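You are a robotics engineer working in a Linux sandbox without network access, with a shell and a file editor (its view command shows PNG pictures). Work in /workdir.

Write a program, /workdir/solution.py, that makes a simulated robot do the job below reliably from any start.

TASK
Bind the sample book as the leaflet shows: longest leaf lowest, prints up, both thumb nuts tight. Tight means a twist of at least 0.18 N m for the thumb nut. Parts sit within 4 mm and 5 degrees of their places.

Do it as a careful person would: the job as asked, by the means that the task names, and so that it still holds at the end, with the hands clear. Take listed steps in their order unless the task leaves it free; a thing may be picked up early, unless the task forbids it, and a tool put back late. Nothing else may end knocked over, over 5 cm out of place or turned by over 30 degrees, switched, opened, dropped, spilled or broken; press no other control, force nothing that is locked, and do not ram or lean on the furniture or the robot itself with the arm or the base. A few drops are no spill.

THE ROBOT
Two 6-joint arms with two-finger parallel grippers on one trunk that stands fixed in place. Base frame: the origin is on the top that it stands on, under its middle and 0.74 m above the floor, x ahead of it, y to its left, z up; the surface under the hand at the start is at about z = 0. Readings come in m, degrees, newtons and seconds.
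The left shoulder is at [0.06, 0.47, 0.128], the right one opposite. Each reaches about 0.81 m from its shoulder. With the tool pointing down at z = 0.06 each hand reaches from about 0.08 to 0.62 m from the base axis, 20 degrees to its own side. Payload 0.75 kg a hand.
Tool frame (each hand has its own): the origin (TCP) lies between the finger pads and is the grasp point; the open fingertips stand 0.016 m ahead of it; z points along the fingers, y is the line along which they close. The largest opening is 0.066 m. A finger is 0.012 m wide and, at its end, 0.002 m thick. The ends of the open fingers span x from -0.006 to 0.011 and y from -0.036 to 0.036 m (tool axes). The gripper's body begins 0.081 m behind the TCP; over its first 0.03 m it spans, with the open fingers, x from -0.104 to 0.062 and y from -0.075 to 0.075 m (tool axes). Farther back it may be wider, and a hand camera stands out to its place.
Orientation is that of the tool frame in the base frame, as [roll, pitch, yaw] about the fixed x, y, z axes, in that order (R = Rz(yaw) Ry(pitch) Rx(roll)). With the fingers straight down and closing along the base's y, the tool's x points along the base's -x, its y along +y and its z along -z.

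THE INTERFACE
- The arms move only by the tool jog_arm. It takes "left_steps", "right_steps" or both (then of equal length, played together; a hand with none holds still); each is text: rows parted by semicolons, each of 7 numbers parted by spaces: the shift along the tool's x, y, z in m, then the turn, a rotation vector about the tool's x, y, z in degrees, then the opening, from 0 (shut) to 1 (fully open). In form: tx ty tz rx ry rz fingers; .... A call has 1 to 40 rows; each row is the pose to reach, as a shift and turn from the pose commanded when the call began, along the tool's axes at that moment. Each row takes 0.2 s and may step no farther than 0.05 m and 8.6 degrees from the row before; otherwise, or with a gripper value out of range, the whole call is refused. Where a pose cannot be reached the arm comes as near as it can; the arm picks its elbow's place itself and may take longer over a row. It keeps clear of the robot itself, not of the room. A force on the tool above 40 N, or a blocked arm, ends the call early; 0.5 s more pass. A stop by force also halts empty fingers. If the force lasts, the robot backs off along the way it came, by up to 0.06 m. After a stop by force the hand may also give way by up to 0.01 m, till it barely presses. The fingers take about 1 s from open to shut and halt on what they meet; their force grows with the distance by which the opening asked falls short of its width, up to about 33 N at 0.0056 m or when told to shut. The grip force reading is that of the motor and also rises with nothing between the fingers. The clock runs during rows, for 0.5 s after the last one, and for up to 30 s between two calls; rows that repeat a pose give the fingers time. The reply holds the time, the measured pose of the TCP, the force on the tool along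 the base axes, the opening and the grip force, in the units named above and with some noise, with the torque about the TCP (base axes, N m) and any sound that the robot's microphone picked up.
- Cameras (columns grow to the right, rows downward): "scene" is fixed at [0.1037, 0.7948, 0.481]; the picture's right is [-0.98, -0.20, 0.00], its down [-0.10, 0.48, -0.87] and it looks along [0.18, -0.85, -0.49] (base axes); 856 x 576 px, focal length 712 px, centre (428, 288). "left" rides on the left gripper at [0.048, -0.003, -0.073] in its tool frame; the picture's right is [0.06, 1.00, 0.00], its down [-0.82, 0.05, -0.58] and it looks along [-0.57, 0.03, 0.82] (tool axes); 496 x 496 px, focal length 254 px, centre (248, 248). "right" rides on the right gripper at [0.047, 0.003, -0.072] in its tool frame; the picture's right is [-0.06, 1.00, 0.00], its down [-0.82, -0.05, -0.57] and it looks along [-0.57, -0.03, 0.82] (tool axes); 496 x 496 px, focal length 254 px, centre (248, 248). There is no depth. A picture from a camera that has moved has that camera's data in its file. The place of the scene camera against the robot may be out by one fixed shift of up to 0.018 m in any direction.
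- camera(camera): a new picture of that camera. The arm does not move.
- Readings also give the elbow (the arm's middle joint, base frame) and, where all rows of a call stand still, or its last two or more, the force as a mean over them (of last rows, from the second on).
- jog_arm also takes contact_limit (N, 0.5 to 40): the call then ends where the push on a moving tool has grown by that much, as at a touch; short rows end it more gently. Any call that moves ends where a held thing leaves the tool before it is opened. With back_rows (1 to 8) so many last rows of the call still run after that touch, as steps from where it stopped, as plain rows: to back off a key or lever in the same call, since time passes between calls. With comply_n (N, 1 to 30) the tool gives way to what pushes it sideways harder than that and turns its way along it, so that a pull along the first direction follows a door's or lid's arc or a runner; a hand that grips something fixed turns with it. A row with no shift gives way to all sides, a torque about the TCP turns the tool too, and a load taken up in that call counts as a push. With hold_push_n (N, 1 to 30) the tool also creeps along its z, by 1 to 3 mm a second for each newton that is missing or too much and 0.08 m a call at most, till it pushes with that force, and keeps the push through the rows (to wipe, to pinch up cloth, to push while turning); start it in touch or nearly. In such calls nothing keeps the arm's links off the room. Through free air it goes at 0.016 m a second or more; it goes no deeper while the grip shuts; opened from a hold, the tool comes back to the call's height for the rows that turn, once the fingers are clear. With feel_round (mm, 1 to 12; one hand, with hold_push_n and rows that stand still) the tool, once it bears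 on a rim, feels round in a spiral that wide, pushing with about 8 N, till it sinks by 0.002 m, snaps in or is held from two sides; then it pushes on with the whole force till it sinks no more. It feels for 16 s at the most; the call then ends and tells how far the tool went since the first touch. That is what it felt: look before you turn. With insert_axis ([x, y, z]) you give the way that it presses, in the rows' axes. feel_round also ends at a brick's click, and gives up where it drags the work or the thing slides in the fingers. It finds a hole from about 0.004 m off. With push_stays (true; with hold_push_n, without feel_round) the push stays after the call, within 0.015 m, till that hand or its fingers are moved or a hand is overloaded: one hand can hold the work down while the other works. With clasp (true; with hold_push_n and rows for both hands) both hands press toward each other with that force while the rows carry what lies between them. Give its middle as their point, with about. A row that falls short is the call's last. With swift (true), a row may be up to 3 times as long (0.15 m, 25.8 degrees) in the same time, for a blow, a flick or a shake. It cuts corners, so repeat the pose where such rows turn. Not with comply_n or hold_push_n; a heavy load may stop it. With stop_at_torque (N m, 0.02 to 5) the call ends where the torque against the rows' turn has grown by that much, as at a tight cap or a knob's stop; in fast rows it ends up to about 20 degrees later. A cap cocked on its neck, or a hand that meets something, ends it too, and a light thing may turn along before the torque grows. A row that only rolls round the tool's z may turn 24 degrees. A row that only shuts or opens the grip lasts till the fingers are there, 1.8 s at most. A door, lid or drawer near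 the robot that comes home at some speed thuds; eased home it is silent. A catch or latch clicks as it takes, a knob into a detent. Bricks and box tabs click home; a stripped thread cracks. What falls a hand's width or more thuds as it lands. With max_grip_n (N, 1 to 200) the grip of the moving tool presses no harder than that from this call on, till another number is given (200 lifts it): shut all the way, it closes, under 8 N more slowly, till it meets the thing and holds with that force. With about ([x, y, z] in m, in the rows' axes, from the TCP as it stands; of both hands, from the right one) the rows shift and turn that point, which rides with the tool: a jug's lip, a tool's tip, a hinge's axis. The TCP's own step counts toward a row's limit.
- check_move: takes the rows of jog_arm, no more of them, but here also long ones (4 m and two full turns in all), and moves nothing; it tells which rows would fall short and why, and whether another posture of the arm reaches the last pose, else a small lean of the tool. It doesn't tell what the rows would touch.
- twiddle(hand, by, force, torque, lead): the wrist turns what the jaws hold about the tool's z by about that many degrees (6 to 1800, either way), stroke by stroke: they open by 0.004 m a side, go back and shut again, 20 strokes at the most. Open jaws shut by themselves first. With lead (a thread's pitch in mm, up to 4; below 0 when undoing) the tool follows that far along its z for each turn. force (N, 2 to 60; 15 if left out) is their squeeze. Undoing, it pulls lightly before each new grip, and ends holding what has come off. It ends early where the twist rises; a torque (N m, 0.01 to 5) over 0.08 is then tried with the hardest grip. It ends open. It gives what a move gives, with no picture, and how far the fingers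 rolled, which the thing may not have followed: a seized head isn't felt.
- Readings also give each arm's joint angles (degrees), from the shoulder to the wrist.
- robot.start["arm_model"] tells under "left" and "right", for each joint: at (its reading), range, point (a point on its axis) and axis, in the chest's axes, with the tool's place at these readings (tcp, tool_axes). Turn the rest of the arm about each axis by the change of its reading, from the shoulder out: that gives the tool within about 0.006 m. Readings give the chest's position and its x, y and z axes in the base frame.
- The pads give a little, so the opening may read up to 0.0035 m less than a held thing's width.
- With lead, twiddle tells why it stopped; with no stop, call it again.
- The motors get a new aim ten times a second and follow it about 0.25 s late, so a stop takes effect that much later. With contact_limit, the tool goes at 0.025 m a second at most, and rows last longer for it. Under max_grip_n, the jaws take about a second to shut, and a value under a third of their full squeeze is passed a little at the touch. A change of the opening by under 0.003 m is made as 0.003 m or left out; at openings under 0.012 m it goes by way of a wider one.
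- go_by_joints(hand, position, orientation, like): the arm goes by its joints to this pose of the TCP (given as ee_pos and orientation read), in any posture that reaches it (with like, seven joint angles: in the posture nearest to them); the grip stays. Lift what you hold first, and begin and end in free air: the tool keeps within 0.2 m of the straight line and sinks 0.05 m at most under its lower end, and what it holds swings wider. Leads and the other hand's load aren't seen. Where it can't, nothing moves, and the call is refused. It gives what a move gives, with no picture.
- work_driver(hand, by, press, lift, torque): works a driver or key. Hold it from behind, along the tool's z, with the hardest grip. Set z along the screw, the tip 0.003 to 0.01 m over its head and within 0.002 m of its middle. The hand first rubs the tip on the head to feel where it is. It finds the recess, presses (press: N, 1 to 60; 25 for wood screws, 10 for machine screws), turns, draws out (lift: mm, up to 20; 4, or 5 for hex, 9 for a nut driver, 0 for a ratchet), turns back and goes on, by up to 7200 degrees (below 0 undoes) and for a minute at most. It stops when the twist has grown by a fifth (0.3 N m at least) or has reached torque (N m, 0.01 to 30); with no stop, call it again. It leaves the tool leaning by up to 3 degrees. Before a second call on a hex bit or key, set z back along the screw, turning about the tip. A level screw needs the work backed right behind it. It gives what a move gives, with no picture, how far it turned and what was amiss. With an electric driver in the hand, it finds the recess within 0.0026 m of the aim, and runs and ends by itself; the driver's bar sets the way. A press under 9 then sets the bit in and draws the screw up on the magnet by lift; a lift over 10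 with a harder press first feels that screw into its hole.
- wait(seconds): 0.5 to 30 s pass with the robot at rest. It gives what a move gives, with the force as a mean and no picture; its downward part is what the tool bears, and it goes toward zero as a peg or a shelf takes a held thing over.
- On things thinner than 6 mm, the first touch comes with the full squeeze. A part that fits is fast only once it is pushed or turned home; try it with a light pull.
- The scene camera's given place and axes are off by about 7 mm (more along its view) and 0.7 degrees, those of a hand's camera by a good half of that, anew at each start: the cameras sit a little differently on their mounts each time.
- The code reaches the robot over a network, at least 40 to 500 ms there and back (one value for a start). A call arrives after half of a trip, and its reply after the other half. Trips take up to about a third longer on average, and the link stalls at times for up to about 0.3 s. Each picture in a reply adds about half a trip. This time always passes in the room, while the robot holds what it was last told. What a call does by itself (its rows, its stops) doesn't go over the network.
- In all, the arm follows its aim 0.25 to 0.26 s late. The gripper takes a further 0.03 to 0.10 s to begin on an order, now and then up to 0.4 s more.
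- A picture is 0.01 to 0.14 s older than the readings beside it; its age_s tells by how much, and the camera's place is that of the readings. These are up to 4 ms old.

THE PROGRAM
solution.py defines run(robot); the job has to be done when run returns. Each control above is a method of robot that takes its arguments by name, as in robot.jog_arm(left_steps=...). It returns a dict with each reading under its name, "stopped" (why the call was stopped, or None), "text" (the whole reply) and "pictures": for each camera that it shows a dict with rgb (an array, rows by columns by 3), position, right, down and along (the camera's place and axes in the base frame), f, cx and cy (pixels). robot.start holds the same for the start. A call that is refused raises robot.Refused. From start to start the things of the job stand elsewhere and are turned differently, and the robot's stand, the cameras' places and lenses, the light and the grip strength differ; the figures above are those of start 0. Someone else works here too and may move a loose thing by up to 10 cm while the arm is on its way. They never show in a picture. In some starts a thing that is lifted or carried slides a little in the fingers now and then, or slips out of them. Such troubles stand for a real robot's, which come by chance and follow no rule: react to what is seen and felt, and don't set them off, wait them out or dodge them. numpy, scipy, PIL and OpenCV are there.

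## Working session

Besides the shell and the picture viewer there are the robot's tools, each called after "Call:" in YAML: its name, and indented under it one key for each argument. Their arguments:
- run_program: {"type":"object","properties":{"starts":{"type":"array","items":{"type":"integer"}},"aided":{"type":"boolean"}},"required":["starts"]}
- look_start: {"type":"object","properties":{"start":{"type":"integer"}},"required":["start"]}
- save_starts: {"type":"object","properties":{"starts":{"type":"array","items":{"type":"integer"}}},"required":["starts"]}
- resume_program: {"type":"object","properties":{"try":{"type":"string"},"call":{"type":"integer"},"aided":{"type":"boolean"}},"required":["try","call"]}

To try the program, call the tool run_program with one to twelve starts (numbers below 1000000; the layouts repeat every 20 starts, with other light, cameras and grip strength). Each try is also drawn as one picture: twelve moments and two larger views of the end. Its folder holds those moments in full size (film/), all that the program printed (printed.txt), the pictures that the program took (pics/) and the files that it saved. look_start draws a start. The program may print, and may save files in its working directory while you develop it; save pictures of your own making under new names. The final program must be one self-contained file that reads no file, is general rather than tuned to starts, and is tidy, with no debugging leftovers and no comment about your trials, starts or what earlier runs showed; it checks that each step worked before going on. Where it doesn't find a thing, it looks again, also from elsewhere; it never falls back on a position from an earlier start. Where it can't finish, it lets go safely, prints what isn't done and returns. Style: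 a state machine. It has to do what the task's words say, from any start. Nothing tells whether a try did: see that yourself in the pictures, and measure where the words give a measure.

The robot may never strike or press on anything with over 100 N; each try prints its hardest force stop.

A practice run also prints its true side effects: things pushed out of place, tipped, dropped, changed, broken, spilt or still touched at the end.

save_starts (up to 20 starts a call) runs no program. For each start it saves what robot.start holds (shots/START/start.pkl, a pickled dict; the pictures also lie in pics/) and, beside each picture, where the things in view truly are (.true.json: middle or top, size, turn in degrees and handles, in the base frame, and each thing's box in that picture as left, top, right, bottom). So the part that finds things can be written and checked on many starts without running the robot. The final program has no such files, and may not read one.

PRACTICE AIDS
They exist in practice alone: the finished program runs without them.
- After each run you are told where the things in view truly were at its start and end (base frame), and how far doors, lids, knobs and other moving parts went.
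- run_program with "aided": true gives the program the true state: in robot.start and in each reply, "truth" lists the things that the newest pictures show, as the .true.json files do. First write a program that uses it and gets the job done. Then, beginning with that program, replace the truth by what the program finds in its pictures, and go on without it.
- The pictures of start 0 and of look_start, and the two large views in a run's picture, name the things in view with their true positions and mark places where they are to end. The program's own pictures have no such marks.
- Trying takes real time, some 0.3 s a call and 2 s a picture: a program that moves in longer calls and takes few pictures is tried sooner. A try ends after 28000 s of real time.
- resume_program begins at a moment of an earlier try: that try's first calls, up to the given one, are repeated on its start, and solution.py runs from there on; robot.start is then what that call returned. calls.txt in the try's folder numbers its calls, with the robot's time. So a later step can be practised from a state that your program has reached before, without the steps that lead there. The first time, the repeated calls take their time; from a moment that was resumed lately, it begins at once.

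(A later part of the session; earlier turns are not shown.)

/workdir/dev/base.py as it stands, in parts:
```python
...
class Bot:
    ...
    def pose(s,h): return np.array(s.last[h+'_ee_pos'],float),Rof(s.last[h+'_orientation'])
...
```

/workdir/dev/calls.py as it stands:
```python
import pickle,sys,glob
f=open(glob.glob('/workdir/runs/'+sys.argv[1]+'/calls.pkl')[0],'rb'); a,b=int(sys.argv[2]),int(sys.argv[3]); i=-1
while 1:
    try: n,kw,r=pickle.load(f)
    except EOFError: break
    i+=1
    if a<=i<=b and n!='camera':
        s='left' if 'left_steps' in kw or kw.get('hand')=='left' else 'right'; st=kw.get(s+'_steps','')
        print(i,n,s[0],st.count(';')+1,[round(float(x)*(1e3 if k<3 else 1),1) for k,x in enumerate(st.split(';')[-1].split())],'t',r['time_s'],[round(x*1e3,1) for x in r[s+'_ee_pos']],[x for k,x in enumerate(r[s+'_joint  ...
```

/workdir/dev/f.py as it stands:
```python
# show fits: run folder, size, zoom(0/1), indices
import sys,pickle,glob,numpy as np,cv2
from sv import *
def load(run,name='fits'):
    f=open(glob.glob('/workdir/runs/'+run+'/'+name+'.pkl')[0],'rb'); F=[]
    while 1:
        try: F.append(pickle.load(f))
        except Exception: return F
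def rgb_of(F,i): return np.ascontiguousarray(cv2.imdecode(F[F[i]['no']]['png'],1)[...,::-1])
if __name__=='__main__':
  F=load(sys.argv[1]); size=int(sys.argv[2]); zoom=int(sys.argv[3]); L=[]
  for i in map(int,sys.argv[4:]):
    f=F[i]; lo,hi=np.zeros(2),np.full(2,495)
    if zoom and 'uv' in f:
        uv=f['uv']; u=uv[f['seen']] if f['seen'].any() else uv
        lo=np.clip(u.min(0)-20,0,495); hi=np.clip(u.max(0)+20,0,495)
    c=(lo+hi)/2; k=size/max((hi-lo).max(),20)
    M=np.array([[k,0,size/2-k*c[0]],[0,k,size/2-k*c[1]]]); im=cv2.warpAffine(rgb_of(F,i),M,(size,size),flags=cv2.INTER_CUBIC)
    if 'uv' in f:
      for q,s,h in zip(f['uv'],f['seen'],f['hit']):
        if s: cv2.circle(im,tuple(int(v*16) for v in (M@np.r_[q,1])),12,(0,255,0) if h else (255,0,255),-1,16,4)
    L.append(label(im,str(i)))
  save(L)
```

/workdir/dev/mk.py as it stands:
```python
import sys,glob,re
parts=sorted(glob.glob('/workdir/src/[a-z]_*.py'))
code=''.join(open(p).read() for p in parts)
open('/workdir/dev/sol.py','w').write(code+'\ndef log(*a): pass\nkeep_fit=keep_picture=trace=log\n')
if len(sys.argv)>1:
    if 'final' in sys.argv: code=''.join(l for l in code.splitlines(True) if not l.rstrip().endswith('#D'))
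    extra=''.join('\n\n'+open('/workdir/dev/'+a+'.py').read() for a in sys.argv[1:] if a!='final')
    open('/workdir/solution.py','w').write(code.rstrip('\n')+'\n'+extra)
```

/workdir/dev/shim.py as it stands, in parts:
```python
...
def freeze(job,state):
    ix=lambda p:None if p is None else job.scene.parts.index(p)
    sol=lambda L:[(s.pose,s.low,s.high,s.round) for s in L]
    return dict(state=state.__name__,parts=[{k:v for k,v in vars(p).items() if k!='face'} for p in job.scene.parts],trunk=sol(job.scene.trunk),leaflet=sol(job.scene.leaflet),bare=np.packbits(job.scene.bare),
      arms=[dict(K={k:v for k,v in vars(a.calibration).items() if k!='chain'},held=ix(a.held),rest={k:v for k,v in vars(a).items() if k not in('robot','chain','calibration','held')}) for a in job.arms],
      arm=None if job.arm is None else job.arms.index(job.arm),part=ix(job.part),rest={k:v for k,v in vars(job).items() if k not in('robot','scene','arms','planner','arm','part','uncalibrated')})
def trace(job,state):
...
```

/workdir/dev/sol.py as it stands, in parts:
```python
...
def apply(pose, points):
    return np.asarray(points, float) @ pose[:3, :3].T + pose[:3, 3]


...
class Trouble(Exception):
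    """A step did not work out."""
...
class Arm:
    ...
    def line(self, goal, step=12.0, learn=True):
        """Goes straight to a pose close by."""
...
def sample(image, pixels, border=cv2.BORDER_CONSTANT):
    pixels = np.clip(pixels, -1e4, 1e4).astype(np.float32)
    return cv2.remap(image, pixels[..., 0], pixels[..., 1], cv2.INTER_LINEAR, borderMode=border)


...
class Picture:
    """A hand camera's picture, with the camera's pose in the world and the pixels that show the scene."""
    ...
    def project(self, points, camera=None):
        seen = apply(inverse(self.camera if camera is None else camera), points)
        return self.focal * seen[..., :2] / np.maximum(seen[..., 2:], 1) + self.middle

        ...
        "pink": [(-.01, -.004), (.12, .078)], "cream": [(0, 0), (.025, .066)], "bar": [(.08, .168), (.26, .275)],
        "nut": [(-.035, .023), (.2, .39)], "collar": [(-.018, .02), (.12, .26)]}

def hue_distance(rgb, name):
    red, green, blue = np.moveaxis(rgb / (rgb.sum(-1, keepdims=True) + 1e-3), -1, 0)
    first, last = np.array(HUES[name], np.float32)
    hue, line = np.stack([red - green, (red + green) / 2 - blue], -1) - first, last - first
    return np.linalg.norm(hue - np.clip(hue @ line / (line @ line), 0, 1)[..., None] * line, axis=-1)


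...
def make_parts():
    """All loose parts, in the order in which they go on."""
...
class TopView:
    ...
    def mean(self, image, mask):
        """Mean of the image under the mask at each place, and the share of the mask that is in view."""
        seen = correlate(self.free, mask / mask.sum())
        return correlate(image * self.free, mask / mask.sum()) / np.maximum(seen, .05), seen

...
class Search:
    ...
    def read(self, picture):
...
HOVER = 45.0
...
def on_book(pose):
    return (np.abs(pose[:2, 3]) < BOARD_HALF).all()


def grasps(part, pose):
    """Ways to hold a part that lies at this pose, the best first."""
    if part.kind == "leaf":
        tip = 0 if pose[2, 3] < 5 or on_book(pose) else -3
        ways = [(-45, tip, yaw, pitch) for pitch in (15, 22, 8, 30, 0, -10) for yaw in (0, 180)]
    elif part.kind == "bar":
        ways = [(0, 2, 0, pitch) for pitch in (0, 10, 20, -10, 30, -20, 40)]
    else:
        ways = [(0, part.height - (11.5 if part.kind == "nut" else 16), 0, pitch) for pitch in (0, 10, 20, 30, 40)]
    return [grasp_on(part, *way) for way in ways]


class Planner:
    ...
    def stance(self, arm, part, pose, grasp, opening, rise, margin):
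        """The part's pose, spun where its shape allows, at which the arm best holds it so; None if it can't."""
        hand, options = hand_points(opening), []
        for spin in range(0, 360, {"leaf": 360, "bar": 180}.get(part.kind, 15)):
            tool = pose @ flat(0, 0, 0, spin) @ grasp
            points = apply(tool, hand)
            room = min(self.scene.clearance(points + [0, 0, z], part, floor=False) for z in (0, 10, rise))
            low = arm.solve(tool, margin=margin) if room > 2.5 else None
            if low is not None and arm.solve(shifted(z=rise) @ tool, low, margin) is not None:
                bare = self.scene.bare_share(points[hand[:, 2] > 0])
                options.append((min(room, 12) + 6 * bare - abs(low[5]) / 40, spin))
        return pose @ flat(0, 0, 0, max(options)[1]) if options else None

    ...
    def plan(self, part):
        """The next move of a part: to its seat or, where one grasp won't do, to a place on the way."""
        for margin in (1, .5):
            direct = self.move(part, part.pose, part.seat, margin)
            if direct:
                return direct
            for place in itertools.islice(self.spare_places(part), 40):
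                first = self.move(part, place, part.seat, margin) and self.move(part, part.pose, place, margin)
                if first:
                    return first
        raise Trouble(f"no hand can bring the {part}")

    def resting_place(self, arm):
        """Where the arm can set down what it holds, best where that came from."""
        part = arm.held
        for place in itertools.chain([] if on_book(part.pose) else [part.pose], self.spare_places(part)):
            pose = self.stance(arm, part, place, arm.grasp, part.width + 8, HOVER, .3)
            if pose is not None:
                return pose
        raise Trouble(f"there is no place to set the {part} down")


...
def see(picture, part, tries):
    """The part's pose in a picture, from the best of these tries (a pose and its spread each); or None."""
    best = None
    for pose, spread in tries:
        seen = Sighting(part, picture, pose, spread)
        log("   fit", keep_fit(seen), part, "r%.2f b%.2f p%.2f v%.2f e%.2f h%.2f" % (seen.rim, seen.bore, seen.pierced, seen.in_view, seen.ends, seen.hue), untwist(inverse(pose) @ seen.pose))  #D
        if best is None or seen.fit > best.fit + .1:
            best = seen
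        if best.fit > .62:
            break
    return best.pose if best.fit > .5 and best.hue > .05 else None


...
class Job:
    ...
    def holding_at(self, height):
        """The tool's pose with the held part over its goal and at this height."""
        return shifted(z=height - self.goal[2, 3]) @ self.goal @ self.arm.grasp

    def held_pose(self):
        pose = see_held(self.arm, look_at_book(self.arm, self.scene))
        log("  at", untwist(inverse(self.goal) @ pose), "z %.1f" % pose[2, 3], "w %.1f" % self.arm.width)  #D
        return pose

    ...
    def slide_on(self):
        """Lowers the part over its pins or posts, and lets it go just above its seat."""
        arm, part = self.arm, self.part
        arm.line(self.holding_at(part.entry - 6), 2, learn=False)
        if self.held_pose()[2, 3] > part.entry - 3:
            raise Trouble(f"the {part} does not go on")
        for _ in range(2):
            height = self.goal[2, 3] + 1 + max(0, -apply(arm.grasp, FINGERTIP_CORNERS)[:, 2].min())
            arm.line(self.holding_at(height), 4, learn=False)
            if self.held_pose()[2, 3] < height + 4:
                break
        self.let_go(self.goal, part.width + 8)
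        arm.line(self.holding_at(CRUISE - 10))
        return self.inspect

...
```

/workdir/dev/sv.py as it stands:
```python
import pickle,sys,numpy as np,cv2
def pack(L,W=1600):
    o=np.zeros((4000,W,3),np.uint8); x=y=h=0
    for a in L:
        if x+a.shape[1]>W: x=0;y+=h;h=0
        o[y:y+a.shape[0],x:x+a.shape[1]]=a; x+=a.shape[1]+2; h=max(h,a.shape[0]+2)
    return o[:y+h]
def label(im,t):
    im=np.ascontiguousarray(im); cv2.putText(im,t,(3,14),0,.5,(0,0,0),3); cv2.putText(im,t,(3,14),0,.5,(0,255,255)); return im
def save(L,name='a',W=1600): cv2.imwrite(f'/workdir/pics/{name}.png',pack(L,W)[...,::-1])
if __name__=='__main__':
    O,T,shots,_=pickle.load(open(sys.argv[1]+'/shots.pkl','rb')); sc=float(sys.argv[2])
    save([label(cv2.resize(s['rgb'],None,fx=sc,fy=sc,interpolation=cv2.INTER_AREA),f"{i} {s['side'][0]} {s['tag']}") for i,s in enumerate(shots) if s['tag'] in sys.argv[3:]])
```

```bash
cd /workdir && cut -c1-190 runs/016_start41/log.txt; echo; grep -v "print\|picture" runs/016_start50/log.txt | cut -c1-190 | tail -32; python3 dev/calls.py 016_start41 44 50
```

```text
== calibrate call 0 t 0
   print 22475 m 0.7 shift [-1.37  1.38  4.76] [ 0.3   0.28 -0.  ]
   print 24034 m 1.0 shift [-0.54  0.09 -4.25] [ 0.13  0.12 -0.01]
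   print 22705 m 0.6 shift [ 1.93 -1.6   0.34] [-0.1   0.19  0.06]
   print 18774 m 0.6 shift [-0.57 -0.22 -0.29] [-0.07  0.07  0.03]
   print 24119 m 0.5 shift [ 0.47  0.52 -0.36] [0.09 0.07 0.05]
left mount row [ 0.02  0.16  0.   -0.2  -1.48 -2.23] fingers say [-0.04 -0.08 -0.5  -0.53 -1.46 -2.84]
base [  -0.01    0.     -0.08 -254.19   21.69    0.08]
== calibrate call 12 t 25
   print 24944 m 1.6 shift [ 19.52 -14.05   3.5 ] [-3.07 -4.3  -0.12]
   print 25365 m 0.7 shift [-2.41 -0.67 -1.29] [-0.22 -0.06 -0.04]
   print 23589 m 0.7 shift [-2.29  0.84  0.16] [-0.3  -0.04 -0.05]
   print 17578 m 0.7 shift [-0.39 -0.63 -0.54] [ 0.04  0.07 -0.12]
   print 24758 m 0.3 shift [ 0.05 -0.12  0.2 ] [-0.02 -0.07 -0.03]
right mount row [ 0.13 -0.08  0.02  1.77 -0.6  -1.02] fingers say [ 0.32 -0.2   0.    1.21 -0.83 -0.25]
base [  -0.01   -0.01    1.25 -263.01   24.47    1.19]
== survey call 24 t 49
leaflet [(array([253.61, 100.  ,   0.  ]), np.float64(-2.0118965548801904), np.float64(220.0))]
   picture 0 [ 86.31 268.63 339.56]
   found nut 0.88 [-116.32  -56.36    0.05] yaw -0 tilt 0
   found blue leaf 0.77 [125.54 184.77  16.37] yaw -90 tilt 1
   found cream leaf 0.74 [ 44.54 338.96  15.2 ] yaw -88 tilt 0
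   found nut 0.74 [ 94.96 109.37   0.03] yaw -0 tilt 0
   found yellow leaf 0.72 [ 40.71 180.32  14.93] yaw -90 tilt 0
   picture 1 [120.76 332.99 339.85]
   found green leaf 0.78 [-48.08 349.78  14.83] yaw 91 tilt 0
   picture 2 [ 78.69 137.36 336.43]
   picture 3 [-53.18  91.73 337.91]
   picture 4 [  87.82 -218.9   338.44]
   found collar 0.97 [ 89.02 -64.16  -0.44] yaw -0 tilt 0
   found grey leaf 0.95 [  47.42 -418.67   14.14] yaw -88 tilt 0
   found pink leaf 0.82 [  37.55 -182.98   14.29] yaw 95 tilt 0
   found purple leaf 0.77 [ 124.4  -320.86   15.82] yaw -90 tilt 0
   picture 5 [ 109.66 -277.21  336.82]
   found bar 0.90 [170.09 -25.19  -0.42] yaw 90 tilt 0
   found red leaf 0.73 [ -45.88 -347.36   18.51] yaw -90 tilt 0
   picture 6 [ 69.02 -85.92 337.94]
   picture 7 [-54.72 -47.79 338.05]
   found collar 0.97 [-197.22 -247.98    0.48] yaw -0 tilt 0
== choose call 41 t 98
PLAN blue leaf left yaw 0 tilt 14 [125.54 184.77  16.37] -90 [  0. -92.  14.] -90
== reach call 41 t 98
   fit 8 blue leaf r0.73 b0.76 p1.00 v1.00 e1.00 h0.88 [ 0.01  0.57  0.17  1.24  0.16 -0.93]
   miss [-0.58 -0.25  0.53 -0.51  0.94 19.46]
   fit 9 blue leaf r0.69 b0.79 p1.00 v1.00 e1.00 h0.90 [-0.03  0.05  0.03  0.13  0.13 -0.07]
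   miss [ 0.02 -0.39  0.07  2.35 -0.89  1.  ]
== grip call 48 t 125
   grip width 53.1 [ 0.12  0.21 -0.3  -0.8   0.31 -0.85]
   STOPPED call 50 stopped in row 4 (left hand): the held thing left the tool; the commanded pose is now the measured one
TROUBLE grip the left arm was stopped (stopped in row 4 (left hand): the held thing left the tool; the commanded pose is now the measured one) [39.0, 65.9]
== recover call 50 t 129
Traceback (most recent call last):
  File "solution.py", line 1642, in run
    try: Job(Rec(robot)).run()
         ~~~~~~~~~~~~~~~~~~~^^
  File "solution.py", line 1292, in run
    trace(self, state)  #D
    ~~~~~^^^^^^^^^^^^^
  File "solution.py", line 1640, in trace
    r=job.robot; log('==',state.__name__,'call',r.n,'t %.0f'%r.last['time_s']); pickle.dump((r.n,freeze(job,state)),STATEF); STATEF.flush()
                                                                                ~~~~~~~~~~~^^^^^^^^^^^^^^^^^^^^^^^^^^^^^^^^
_pickle.PicklingError: Can't pickle <class '<run_path>.Job'>: import of module '<run_path>' failed


== slide_on call 123 t 297
   fit 42 red leaf r0.89 b0.66 p0.51 v0.92 e1.00 h0.95 [ 0.18 -0.08 -0.01  0.03 -0.07  0.27]
  at [ 0.29 -0.01 -0.23  0.14  0.55 20.38] z 37.4 w 53.0
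   fit 43 red leaf r0.87 b0.59 p0.89 v0.92 e1.00 h0.96 [-0.12 -0.17  0.03 -0.    0.07  0.06]
  at [ 0.16 -0.07 -0.18 -0.83  0.75  4.82] z 21.8 w 53.0
== inspect call 129 t 306
   fit 44 red leaf r0.73 b0.76 p0.82 v1.00 e1.00 h0.94 [-0.11 -0.05  0.14 -0.35  0.55  1.79]
  seat [-0.11 -0.05  0.14 -0.35  0.55  1.79]
== choose call 130 t 306
PLAN green leaf left yaw 0 tilt 14 [-38.13 330.94  16.01] 91 [  0. -92.  20.] -90
== reach call 130 t 306
   fit 45 green leaf r0.86 b0.93 p1.00 v1.00 e1.00 h0.73 [-0.34  0.22  0.5  -0.42 -0.1  -0.35]
   miss [ 0.17 -0.4  -0.89 -2.81 -1.06 17.  ]
   fit 46 green leaf r0.94 b0.93 p1.00 v1.00 e1.00 h0.71 [ 0.26  0.12  0.01  0.03 -0.38 -0.75]
   miss [-0.28  0.12  0.18  0.47  1.64  0.59]
== grip call 138 t 326
   grip width 53.0 [-0.09  0.12  0.73 -1.03 -0.74 -0.6 ]
   STOPPED call 140 stopped in row 4 (left hand): the held thing left the tool; the commanded pose is now the measured one
TROUBLE grip the left arm was stopped (stopped in row 4 (left hand): the held thing left the tool; the commanded pose is now the measured one) [21.1, 61.9]
== recover call 140 t 330
Traceback (most recent call last):
  File "solution.py", line 1642, in run
    try: Job(Rec(robot)).run()
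         ~~~~~~~~~~~~~~~~~~~^^
  File "solution.py", line 1292, in run
    trace(self, state)  #D
    ~~~~~^^^^^^^^^^^^^
  File "solution.py", line 1640, in trace
    r=job.robot; log('==',state.__name__,'call',r.n,'t %.0f'%r.last['time_s']); pickle.dump((r.n,freeze(job,state)),STATEF); STATEF.flush()
                                                                                ~~~~~~~~~~~^^^^^^^^^^^^^^^^^^^^^^^^^^^^^^^^
_pickle.PicklingError: Can't pickle <class '<run_path>.Job'>: import of module '<run_path>' failed

45 jog_arm l 5 [-5.1, 0.4, 25.0, 0.2, -0.5, -0.6, 1.0] t 121.9 [380.4, 215.0, 45.3] [32.4, 14.1, 109.6, 16.7, 49.5, 113.5] [1.0, -0.7, 1.2] 0.0659 0.1 None ["left joints allow a turn about the tool's z of: [290.0, -60.0]"]
47 jog_arm l 5 [-2.9, 1.2, 18.6, 0.2, 0.1, 0.6, 1.0] t 124.0 [378.9, 212.1, 26.8] [33.0, 15.9, 111.2, 17.5, 45.7, 112.2] [1.0, -0.3, 1.7] 0.0659 0.1 None ["left joints allow a turn about the tool's z of: [280.0, -60.0]"]
48 jog_arm l 2 [-1.3, -5.7, -3.2, 0.4, -0.3, 0.3, 1.0] t 125.1 [379.8, 214.2, 25.3] [32.8, 16.1, 111.0, 17.0, 46.0, 112.1] [-1.5, 0.6, 1.0] 0.0659 0.1 None ["left joints allow a turn about the tool's z of: [280.0, -60.0]"]
49 jog_arm l 2 [0.0, 0.0, 0.0, 0.0, 0.0, 0.0, 0.0] t 126.8 [380.4, 215.1, 25.5] [32.7, 16.1, 111.0, 16.8, 46.0, 112.0] [-1.9, 1.5, 0.2] 0.0531 18.8 None ["left joints allow a turn about the tool's z of: [280.0, -60.0]"]
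50 jog_arm l 4 [11.2, -2.1, -43.2, 1.2, 0.6, 0.1, 0.0] t 128.7 [383.1, 217.3, 59.2] [32.4, 12.5, 108.6, 14.9, 51.5, 114.4] [0.9, -0.5, -2.4] 0.039 0.1 stopped in row 4 (left hand): the held thing left the tool; the commanded pose is now the measured one ["left joints allow a turn about the tool's z of: [290.0, -60.0]"]
```

```bash
cd /workdir && sed -i "s/'arm','part','uncalibrated')/'arm','part','uncalibrated','failed')/" dev/shim.py && python3 dev/mk.py shim
```

```text
(no output)
```

Call:
run_program:
  starts: [41,50]

```text
start 41: the program ran to its end; ended at 583 s after 331 calls; force stops 0; side effects: none; picture: runs/017_start41/film.png
truly, at the start (base frame, m): blue wave leaf middle [0.38, 0.255, 0.016], turned -90.0 degrees; red fern leaf middle [0.21, -0.285, 0.016], turned -90.0 degrees; green grass leaf middle [0.208, 0.255, 0.016], turned 91.0 degrees; purple vine leaf middle [0.38, -0.275, 0.016], turned -90.0 degrees; yellow lozenge leaf middle [0.295, 0.215, 0.016], turned -90.0 degrees; grey scroll leaf middle [0.302, -0.39, 0.016], turned -88.0 degrees; pink blossom leaf middle [0.296, -0.24, 0.016], turned 95.0 degrees; cream title leaf middle [0.298, 0.346, 0.016], turned -88.0 degrees; binding bar middle [0.427, -0.046, 0.005], turned 0.0 degrees; spacer collar middle [0.344, -0.085, 0.012], turned 132.0 degrees; spacer collar middle [0.058, -0.267, 0.012], turned 123.0 degrees; thumb nut middle [0.349, 0.089, 0.007], turned 49.0 degrees; thumb nut middle [0.139, -0.075, 0.007], turned 51.0 degrees; sample book back middle [0.255, -0.02, 0.028], turned -90.0 degrees; sample book leaflet middle [0.607, 0.071, 0.133], turned -92.0 degrees
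truly, at the end (base frame, m): blue wave leaf middle [0.256, -0.021, 0.015], turned -90.0 degrees; red fern leaf middle [0.255, -0.03, 0.018], turned -89.0 degrees; green grass leaf middle [0.256, -0.039, 0.021], turned -90.0 degrees; purple vine leaf middle [0.256, -0.047, 0.024], turned -90.0 degrees; yellow lozenge leaf middle [0.257, -0.057, 0.027], turned -90.0 degrees; grey scroll leaf middle [0.254, -0.066, 0.03], turned -89.0 degrees; pink blossom leaf middle [0.257, -0.075, 0.033], turned -91.0 degrees; cream title leaf middle [0.255, -0.084, 0.036], turned -90.0 degrees; binding bar middle [0.427, -0.046, 0.005], turned 0.0 degrees; spacer collar middle [0.343, -0.088, 0.012], turned 66.0 degrees; spacer collar middle [0.058, -0.267, 0.012], turned 123.0 degrees; thumb nut middle [0.349, 0.089, 0.007], turned 49.0 degrees; thumb nut middle [0.139, -0.075, 0.007], turned 51.0 degrees
While in grip: the collar is not in the fingers as it should be
While in aim: the collar is not in the fingers as it should be
While in aim: the collar is not in the fingers as it should be
While in aim: the collar is not in the fingers as it should be
While in aim: the collar is not in the fingers as it should be
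While in aim: the collar is not in the fingers as it should be
While in grip: the collar is not in the fingers as it should be
Not done: collar, collar, bar, nut, nut

start 50: the program ran to its end; ended at 801 s after 458 calls; force stops 0; side effects: none; picture: runs/017_start50/film.png
truly, at the start (base frame, m): blue wave leaf middle [0.317, 0.309, 0.016], turned -92.0 degrees; red fern leaf middle [0.16, -0.235, 0.016], turned -90.0 degrees; green grass leaf middle [0.168, 0.286, 0.016], turned 91.0 degrees; purple vine leaf middle [0.321, -0.239, 0.016], turned -86.0 degrees; yellow lozenge leaf middle [0.245, 0.265, 0.016], turned -90.0 degrees; grey scroll leaf middle [0.245, -0.345, 0.016], turned -90.0 degrees; pink blossom leaf middle [0.24, -0.186, 0.016], turned 89.0 degrees; cream title leaf middle [0.245, 0.411, 0.016], turned -90.0 degrees; binding bar middle [0.373, -0.057, 0.005], turned 161.0 degrees; spacer collar middle [0.401, 0.113, 0.012], turned -159.0 degrees; spacer collar middle [0.4, 0.167, 0.012], turned 155.0 degrees; thumb nut middle [0.325, 0.134, 0.007], turned -59.0 degrees; thumb nut middle [0.321, 0.034, 0.007], turned -73.0 degrees; sample book back middle [0.205, 0.03, 0.028], turned -90.0 degrees; sample book leaflet middle [0.547, -0.002, 0.133], turned -90.0 degrees
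truly, at the end (base frame, m): blue wave leaf middle [0.204, 0.03, 0.015], turned -90.0 degrees; red fern leaf middle [0.208, 0.021, 0.018], turned -91.0 degrees; green grass leaf middle [0.204, 0.012, 0.021], turned -90.0 degrees; purple vine leaf middle [0.206, 0.002, 0.024], turned -90.0 degrees; yellow lozenge leaf middle [0.204, -0.006, 0.027], turned -90.0 degrees; grey scroll leaf middle [0.206, -0.016, 0.03], turned -90.0 degrees; pink blossom leaf middle [0.205, -0.024, 0.033], turned -90.0 degrees; cream title leaf middle [0.205, -0.034, 0.036], turned -90.0 degrees; binding bar middle [0.373, -0.057, 0.005], turned 161.0 degrees; spacer collar middle [0.401, 0.113, 0.012], turned -159.0 degrees; spacer collar middle [0.406, 0.164, 0.012], turned 158.0 degrees; thumb nut middle [0.325, 0.134, 0.007], turned -59.0 degrees; thumb nut middle [0.321, 0.034, 0.007], turned -73.0 degrees
While in aim: the left arm was stopped (stopped in row 16 (left hand): the held thing left the tool; the commanded pose is now the measured one)
While in slide_on: the yellow leaf does not go on
While in aim: the collar is not in the fingers as it should be
While in aim: the collar is not in the fingers as it should be
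While in aim: the collar is not in the fingers as it should be
While in aim: the collar is not in the fingers as it should be
While in slide_on: the collar is not in the fingers as it should be
While in slide_on: the collar is not in the fingers as it should be
While in aim: the collar is not in the fingers as it should be
Not done: collar, collar, bar, nut, nut
```

```bash
cd /workdir; grep -n "collar" runs/017_start41/log.txt | cut -c1-150 | head -24; echo;  grep -n "collar" runs/017_start50/log.txt | cut -c1-150 | head -24; grep -B12 -A28 "TROUBLE aim the left" runs/017_start50/log.txt | cut -c1-150;  grep -B16 -A22 "TROUBLE slide_on the yel" runs/017_start50/log.txt | grep -v "print\|fit" | cut -c1-150
```

```text
30:   found collar 0.97 [ 88.72 -64.41  -0.72] yaw -0 tilt 0
39:   found collar 0.97 [-197.27 -247.83   -0.02] yaw -0 tilt 0
290:PLAN collar right yaw 0 tilt 0 [ 88.72 -64.41  -0.72] -0 [ 43. -92.  14.] 0
292:   fit 81 collar r0.88 b0.95 p1.00 v1.00 e1.00 h0.44 [-0.17  0.06  0.   -0.26 -0.1   1.6 ]
294:   fit 82 collar r0.83 b0.95 p1.00 v1.00 e1.00 h0.12 [ 0.    0.2  -0.   -0.13  0.31 -0.4 ]
298:   fit 83 collar r0.95 b0.95 p1.00 v0.67 e1.00 h0.04 [-0.18  0.11 -0.    0.45 -0.05  0.08]
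299:TROUBLE grip the collar is not in the fingers as it should be [62.1, 19.2]
303:   fit 84 collar r0.95 b0.95 p1.00 v0.67 e1.00 h0.01 [-0.19  0.16 -0.    0.44 -0.05  0.05]
304:TROUBLE aim the collar is not in the fingers as it should be [62.1, 19.2]
307:   fit 85 collar r0.81 b0.95 p1.00 v0.67 e1.00 h0.05 [-0.13  0.1   0.    0.5  -0.01  0.15]
309:PLAN collar right yaw 0 tilt 0 [ 88.33 -64.21   0.48] -0 [ 43. -92.  14.] 0
311:   fit 86 collar r0.95 b0.95 p1.00 v1.00 e1.00 h0.48 [-0.09 -0.08  0.   -0.86 -0.16  0.47]
313:   fit 87 collar r0.76 b0.95 p1.00 v1.00 e1.00 h0.09 [-0.01 -0.02 -0.    0.21  0.22 -0.07]
317:   fit 88 collar r0.90 b0.95 p1.00 v0.65 e1.00 h0.08 [ 0.01 -0.11 -0.   -4.06  0.29 -1.09]
320:   fit 89 collar r0.95 b0.95 p1.00 v0.68 e1.00 h0.04 [ 0.14 -0.31 -0.   -0.22  0.08 -0.5 ]
321:TROUBLE aim the collar is not in the fingers as it should be [62.1, 17.6]
325:   fit 90 collar r0.96 b0.95 p1.00 v0.70 e1.00 h0.03 [ 0.17 -0.24 -0.   -0.36  0.1  -0.67]
326:TROUBLE aim the collar is not in the fingers as it should be [62.1, 17.6]
329:   fit 91 collar r0.76 b0.95 p1.00 v0.67 e1.00 h0.08 [ 0.19 -0.17 -0.   -0.32  0.07 -0.46]
331:PLAN collar right yaw 0 tilt 0 [ 87.68 -64.15   0.88] -0 [ 43. -92.  14.] 0
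333:   fit 92 collar r0.93 b0.95 p1.00 v1.00 e1.00 h0.54 [ 0.07  0.05  0.   -1.78 -0.11 -0.29]
335:   fit 93 collar r0.88 b0.95 p1.00 v1.00 e1.00 h0.07 [-0.03  0.    0.    0.02  0.34 -0.18]
339:   fit 94 collar r0.95 b0.95 p1.00 v0.65 e1.00 h0.05 [ 0.25 -0.2  -0.    0.18  0.08  0.73]
342:   fit 95 collar r0.95 b0.95 p1.00 v0.65 e1.00 h0.03 [-0.07 -0.21 -0.    0.03 -0.02 -0.15]

20:   found collar 0.97 [196.04 137.24  -1.21] yaw 0 tilt 0
25:   found collar 0.94 [197.47  81.19  -0.67] yaw 0 tilt 1
351:PLAN collar left yaw 0 tilt 10 [196.04 137.24  -1.21] 90 [ 43. -92.  14.] 0
353:   fit 108 collar r0.98 b0.95 p1.00 v1.00 e1.00 h0.96 [ 0.24 -0.1  -0.    0.15 -0.33  2.59]
355:   fit 109 collar r0.98 b0.95 p1.00 v1.00 e1.00 h0.77 [ 0.01 -0.05 -0.    0.19 -0.3  -0.01]
359:   fit 110 collar r0.95 b0.95 p1.00 v0.63 e1.00 h0.60 [-0.14 -0.46 -0.   -1.82 -0.06  1.15]
362:   fit 111 collar r0.95 b0.95 p1.00 v0.63 e1.00 h0.02 [-0.06 -0.3   0.   -0.04 -0.02 -0.56]
363:TROUBLE aim the collar is not in the fingers as it should be [17.8, 61.9]
367:   fit 112 collar r0.95 b0.95 p1.00 v0.63 e1.00 h0.02 [-0.09 -0.35  0.   -0.01 -0.03 -0.55]
368:TROUBLE aim the collar is not in the fingers as it should be [17.8, 61.9]
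371:   fit 113 collar r0.95 b0.95 p1.00 v0.63 e1.00 h0.60 [-0.1  -0.35 -0.    0.18 -0.02 -2.13]
373:PLAN collar left yaw 0 tilt 10 [196.65 137.59   1.37] 90 [ 43. -92.  14.] 0
375:   fit 114 collar r0.98 b0.95 p1.00 v1.00 e1.00 h0.96 [ 0.04 -0.09 -0.   -0.86 -2.02 -0.12]
377:   fit 115 collar r0.98 b0.95 p1.00 v1.00 e1.00 h0.79 [-0.03 -0.02 -0.   -0.01 -0.01  0.21]
381:   fit 116 collar r0.94 b0.95 p1.00 v0.62 e1.00 h0.60 [-0.06  0.18 -0.   -0.73 -0.04  0.42]
384:   fit 117 collar r0.95 b0.95 p1.00 v0.65 e1.00 h0.02 [-0.36  0.46  0.   -0.37 -0.12 -2.09]
385:TROUBLE aim the collar is not in the fingers as it should be [17.8, 61.9]
389:   fit 118 collar r0.95 b0.95 p1.00 v0.65 e1.00 h0.01 [-0.33  0.42  0.   -0.4  -0.12 -2.21]
390:TROUBLE aim the collar is not in the fingers as it should be [17.8, 61.9]
393:   fit 119 collar r0.95 b0.95 p1.00 v0.65 e1.00 h0.62 [-0.34  0.94 -0.   -0.46 -0.11 -1.64]
395:PLAN collar left yaw 0 tilt 0 [198.69 136.72   1.46] 90 [ 43. -92.  14.] 15
397:   fit 120 collar r0.98 b0.95 p1.00 v1.00 e1.00 h0.97 [-0.02  0.09 -0.   -2.11  0.11 -0.06]
399:   fit 121 collar r0.98 b0.95 p1.00 v1.00 e1.00 h0.88 [-0.03 -0.03  0.   -0.1  -0.11 -0.4 ]
403:   fit 122 collar r0.90 b0.95 p1.00 v0.65 e1.00 h0.63 [-0.15 -0.18 -0.   -0.01 -0.04  0.84]
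== choose call 129 t 300
PLAN green leaf left yaw 0 tilt 14 [-37.81 332.71  15.25] 91 [  0. -92.  20.] -90
== reach call 129 t 300
   fit 41 green leaf r0.87 b0.93 p1.00 v1.00 e1.00 h0.73 [ 0.19  0.06  0.39 -1.63 -0.57  0.  ]
   miss [ 0.14 -0.4  -0.21 -0.06  2.23 18.94]
   fit 42 green leaf r0.90 b0.97 p1.00 v1.00 e1.00 h0.72 [-0.14 -0.06  0.01 -0.28 -0.12 -0.16]
   miss [-0.22  0.19 -0.   -0.9  -1.01 -0.73]
== grip call 138 t 322
   grip width 53.0 [-0.01 -0.11  0.23  1.2   1.87  0.85]
   fit 43 green leaf r0.84 b0.93 p1.00 v0.89 e0.50 h0.69 [-0.05  0.33  0.4  -1.27  0.21 -1.16]
== aim call 141 t 326
   STOPPED call 142 stopped in row 16 (left hand): the held thing left the tool; the commanded pose is now the measured one
TROUBLE aim the left arm was stopped (stopped in row 16 (left hand): the held thing left the tool; the commanded pose is now the measured one) [0.0, 6
== recover call 142 t 331
== choose call 144 t 334
== search call 144 t 334
   picture 44 [ -2.45 138.62 249.25]
   found green leaf 0.77 [-53.11 179.13  18.1 ] yaw 157 tilt 3
== choose call 146 t 336
PLAN green leaf left yaw 0 tilt 14 [-53.11 179.13  18.1 ] 157 [  0. -92.  20.] -90
== reach call 146 t 336
   fit 45 green leaf r0.90 b0.93 p0.94 v1.00 e1.00 h0.77 [-0.46  0.23  0.15 -1.11  0.15 -1.18]
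   miss [ 0.02  0.32 -0.08 -0.2  -0.27 17.33]
   fit 46 green leaf r0.90 b0.97 p0.90 v1.00 e1.00 h0.76 [-0.36 -0.06  0.05 -0.12  0.1  -0.21]
   miss [-0.16  0.06  0.21  0.92 -0.76 -0.29]
== grip call 153 t 345
   grip width 53.0 [-0.24 -0.15  0.16 -0.42  0.42  0.28]
   fit 47 green leaf r0.85 b0.97 p0.94 v0.83 e0.50 h0.75 [-0.23  0.08 -0.2   0.08 -0.19 -0.33]
== aim call 156 t 349
   print 1604 m 0.4 shift [-0.5  -0.21  0.15] [-0.02  0.   -0.04]
   fit 48 green leaf r0.90 b0.93 p1.00 v0.83 e0.50 h0.77 [ 0.02  0.01  0.    0.05 -0.03 -0.06]
  at [ 0.23  0.52  0.1  -0.57 -1.02 46.21] z 66.2 w 53.0
   print 3088 m 0.4 shift [-0.23  0.14  0.06] [ 0.02 -0.04 -0.02]
   fit 49 green leaf r0.84 b0.97 p1.00 v0.83 e0.50 h0.78 [ 0.11  0.01  0.04  0.02  0.04 -0.06]
  at [ 0.15  0.2   0.04  1.39  2.12 33.26] z 53.3 w 53.0
   print 3574 m 0.5 shift [-0.19 -0.09 -0.22] [-0.02 -0.01  0.03]
   fit 50 green leaf r0.87 b0.86 p1.00 v0.83 e0.50 h0.78 [ 0.01 -0.06 -0.04 -0.05 -0.03  0.12]
  at [-0.21 -0.2  -0.02 -1.03 -1.9  29.84] z 49.8 w 53.0
   print 3798 m 0.4 shift [-0.25  0.1   0.06] [ 0.01 -0.01 -0.02]
   fit 51 green leaf r0.74 b0.97 p1.00 v0.84 e0.50 h0.78 [-0.12  0.33 -0.02  0.01 -0.02 -0.1 ]
  at [ 0.19  0.15 -0.17 -0.25  0.29 28.04] z 48.0 w 53.0
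   grip width 53.0 [ 0.14 -0.01 -0.19 -0.15 -0.01 -0.94]
== aim call 219 t 443
  at [ 0.64  0.59 -0.18 -0.53  0.71 40.9 ] z 66.9 w 53.0
  at [-0.08  0.2   0.06 -0.79  1.33 26.15] z 52.1 w 53.0
  at [ 0.17 -0.36  0.32 -0.63 -0.57 22.16] z 48.2 w 53.0
== slide_on call 228 t 456
  at [ 0.16 -0.16 -0.57  0.85 -0.26 16.14] z 42.1 w 53.0
TROUBLE slide_on the yellow leaf does not go on [53.0, 61.9]
== recover call 230 t 459
== aim call 231 t 461
  at [ 0.55  0.17 -0.29  0.52  0.17 48.25] z 74.2 w 53.0
  at [ 0.17  0.14  0.17  0.33  0.24 26.54] z 52.5 w 53.0
  at [ 0.16 -0.05 -0.23  0.35 -1.52 20.07] z 46.1 w 53.0
  at [ 0.1  -0.02 -0.06  0.58 -0.13 22.35] z 48.4 w 53.0
== slide_on call 245 t 473
  at [-0.1   0.21 -0.34 -0.57 -0.23 13.28] z 39.3 w 53.0
  at [ 0.58  0.05 -0.09 -0.52 -0.52  6.21] z 32.2 w 53.0
== inspect call 251 t 481
```

```bash
cd /workdir/dev && python3 f.py 017_start41 310 1 81 82 83 84 && cp ../pics/a.png ../pics/b.png && python3 f.py 017_start50 310 1 108 110 111 112 44 && python3 - <<'E'
from ut import *
import f
a=cv2.imread('../pics/a.png'); b=cv2.imread('../pics/b.png'); cv2.imwrite('../pics/a.png',np.vstack([b,a]))
P={p.name:p for p in make_parts()}
for run in('017_start41','017_start50'):
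    F=f.load(run); H={}
    for i,x in enumerate(F):
        if 'name' in x:
            p=Picture(dict(rgb=f.rgb_of(F,i),f=x['focal'],cx=248,cy=248),x['camera']); free=np.unpackbits(F[x['no']]['free']).reshape(496,496).astype(np.float32)
            uv=p.project(apply(x['pose'],P[x['name']].face))[None]; c=sample(p.rgb,uv)[sample(free,uv)>.99].mean(0); r,g,b=c/c.sum()
            H.setdefault(x['name'],[]).append((r-g,(r+g)/2-b,hue_distance(c,x['name'])))
    for n,h in H.items():
        h=np.array(h); print(run,n,'worst',np.round(h[h[:,2].argmax()],3).tolist())
E
```

```text
017_start41 blue worst [-0.0010000000474974513, -0.05400000140070915, 0.017000000923871994]
017_start41 red worst [0.382999986410141, 0.27000001072883606, 0.01600000075995922]
017_start41 green worst [-0.029999999329447746, 0.18299999833106995, 0.007000000216066837]
017_start41 purple worst [0.09300000220537186, -0.07699999958276749, 0.03099999949336052]
017_start41 yellow worst [0.15600000321865082, 0.3409999907016754, 0.04399999976158142]
017_start41 grey worst [0.01899999938905239, 0.03099999949336052, 0.007000000216066837]
017_start41 pink worst [0.11100000143051147, 0.04500000178813934, 0.023000000044703484]
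017_start41 cream worst [0.04100000113248825, 0.06400000303983688, 0.01600000075995922]
017_start41 collar worst [0.20600000023841858, 0.257999986410141, 0.0860000029206276]
017_start50 blue worst [-0.014000000432133675, -0.05999999865889549, 0.012000000104308128]
017_start50 red worst [0.33799999952316284, 0.2460000067949295, 0.012000000104308128]
017_start50 green worst [-0.04699999839067459, 0.18299999833106995, 0.024000000208616257]
017_start50 purple worst [0.08100000023841858, -0.07100000232458115, 0.01899999938905239]
017_start50 yellow worst [0.13699999451637268, 0.34599998593330383, 0.02500000037252903]
017_start50 grey worst [0.014000000432133675, 0.03700000047683716, 0.0010000000474974513]
017_start50 pink worst [0.10100000351667404, 0.04699999839067459, 0.017000000923871994]
017_start50 cream worst [0.029999999329447746, 0.05999999865889549, 0.006000000052154064]
017_start50 collar worst [0.23999999463558197, 0.3240000009536743, 0.13600000739097595]
```

View /workdir/pics/a.png

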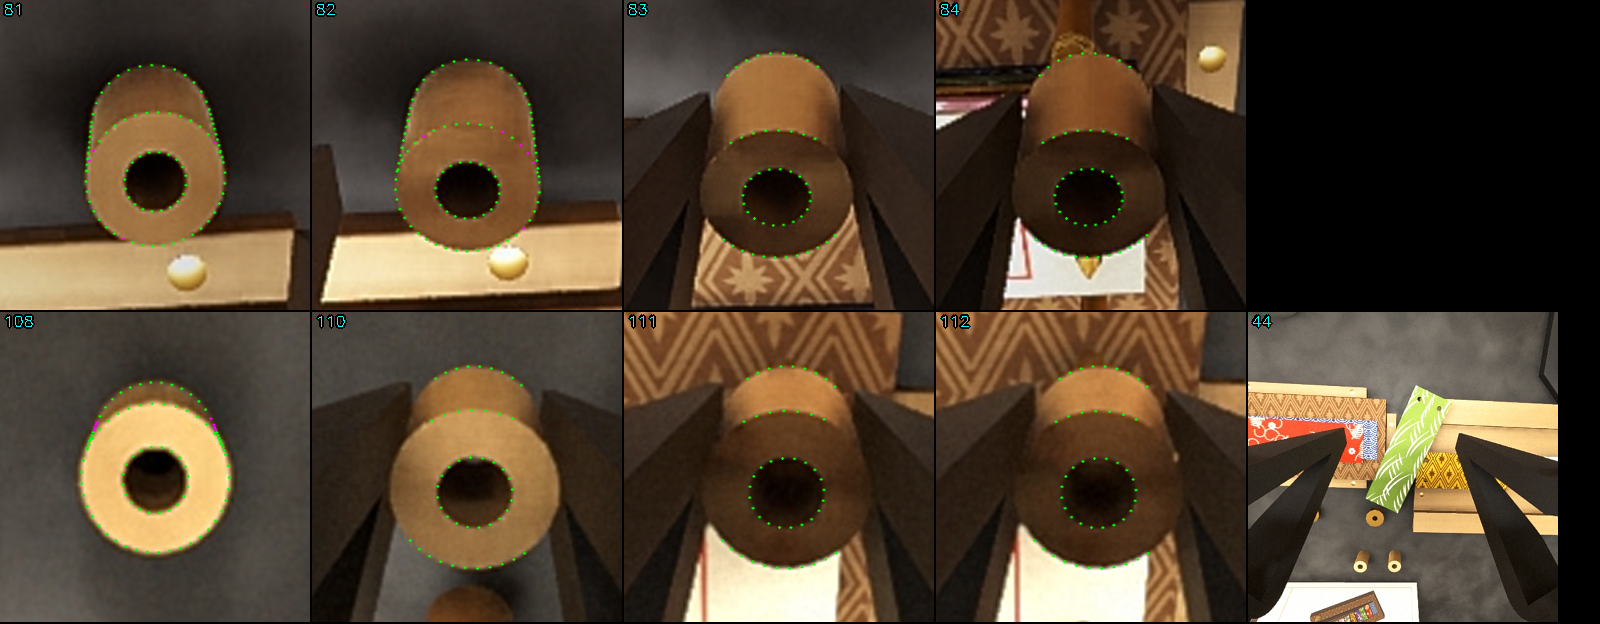

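```bash
cd /workdir && cat > dev/ed.py <<'E'
def sub(path, old, new, count=1):
    path='/workdir/src/'+path+'.py'; s=open(path).read()
    assert old in s, (path, old)
    open(path,'w').write(s.replace(old,new,count))
def cut(path, a, e, new):
    path='/workdir/src/'+path+'.py'; s=open(path).read()
    i=s.index(a); k=len(s) if e is None else s.index(e,i)
    open(path,'w').write(s[:i]+new+s[k:])
E
cd dev && python3 - <<'E'
from ed import *
sub('h_look','if best.fit > .5 and best.hue > .05 else None','if best.fit > .5 and (part.kind != "leaf" or best.hue > .02) else None')
sub('e_scene','"collar": [(-.018, .02), (.12, .26)]','"collar": [(-.018, .04), (.2, .31)]')
sub('i_job','''        arm.line(self.holding_at(part.entry - 6), 2, learn=False)
        if self.held_pose()[2, 3] > part.entry - 3:
            raise Trouble(f"the {part} does not go on")
''','''        for depth in (6, 9):
            arm.line(self.holding_at(part.entry - depth), 2, learn=False)
            if self.held_pose()[2, 3] < part.entry - 3:
                break
        else:
            raise Trouble(f"the {part} does not go on")
''')
sub('g_plan','''        tip = 0 if pose[2, 3] < 5 or on_book(pose) else -3
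        ways = [(-45, tip, yaw, pitch) for pitch in (15, 22, 8, 30, 0, -10) for yaw in (0, 180)]
''','''        tips = (0,) if pose[2, 3] < 5 or on_book(pose) else (-3, 0)
        ways = [(along, tip, yaw, pitch) for along in (-45, -62, -90) if along > part.low[0] + 8 for tip in tips
                for pitch in (15, 22, 8, 30, 0, -10) for yaw in (0, 180)]
''')
sub('g_plan','if room > 2.5 else None','if room > 8 * margin - 5.5 else None')
sub('g_plan','''at which the arm best holds it so; None if it can't."""''','''at which the arm best holds it so; None if it can't.

        With a margin under 1 the joints go nearer to their ends, and the fingertips may brush other things.
        """''')
sub('g_plan','for margin in (1, .5):','for margin in (1, .75, .4):')
sub('g_plan','part.width + 8, HOVER, .3)','part.width + 8, HOVER, .4)')
E
cd .. && python3 dev/mk.py shim; cd dev; export OMP_NUM_THREADS=1 OPENBLAS_NUM_THREADS=1; python3 w1.py 12 7
```

```text
12 [305.  80.]  bl:l15 re:r'15 gr:l15 pu:r'15 ye:l15 gr:r'15 pi:r'15 cr:l15 co:l10 co:l0 ba:r20! nu:l0 nu:l0 9s
7 [305.  30.]  bl:l15 re:r15 gr:l15 pu:r15 ye:l15 gr:r15 pi:r15 cr:l15 co:r20 co:r0 ba:l20 nu:l20r0 nu:l20r0 12s
```

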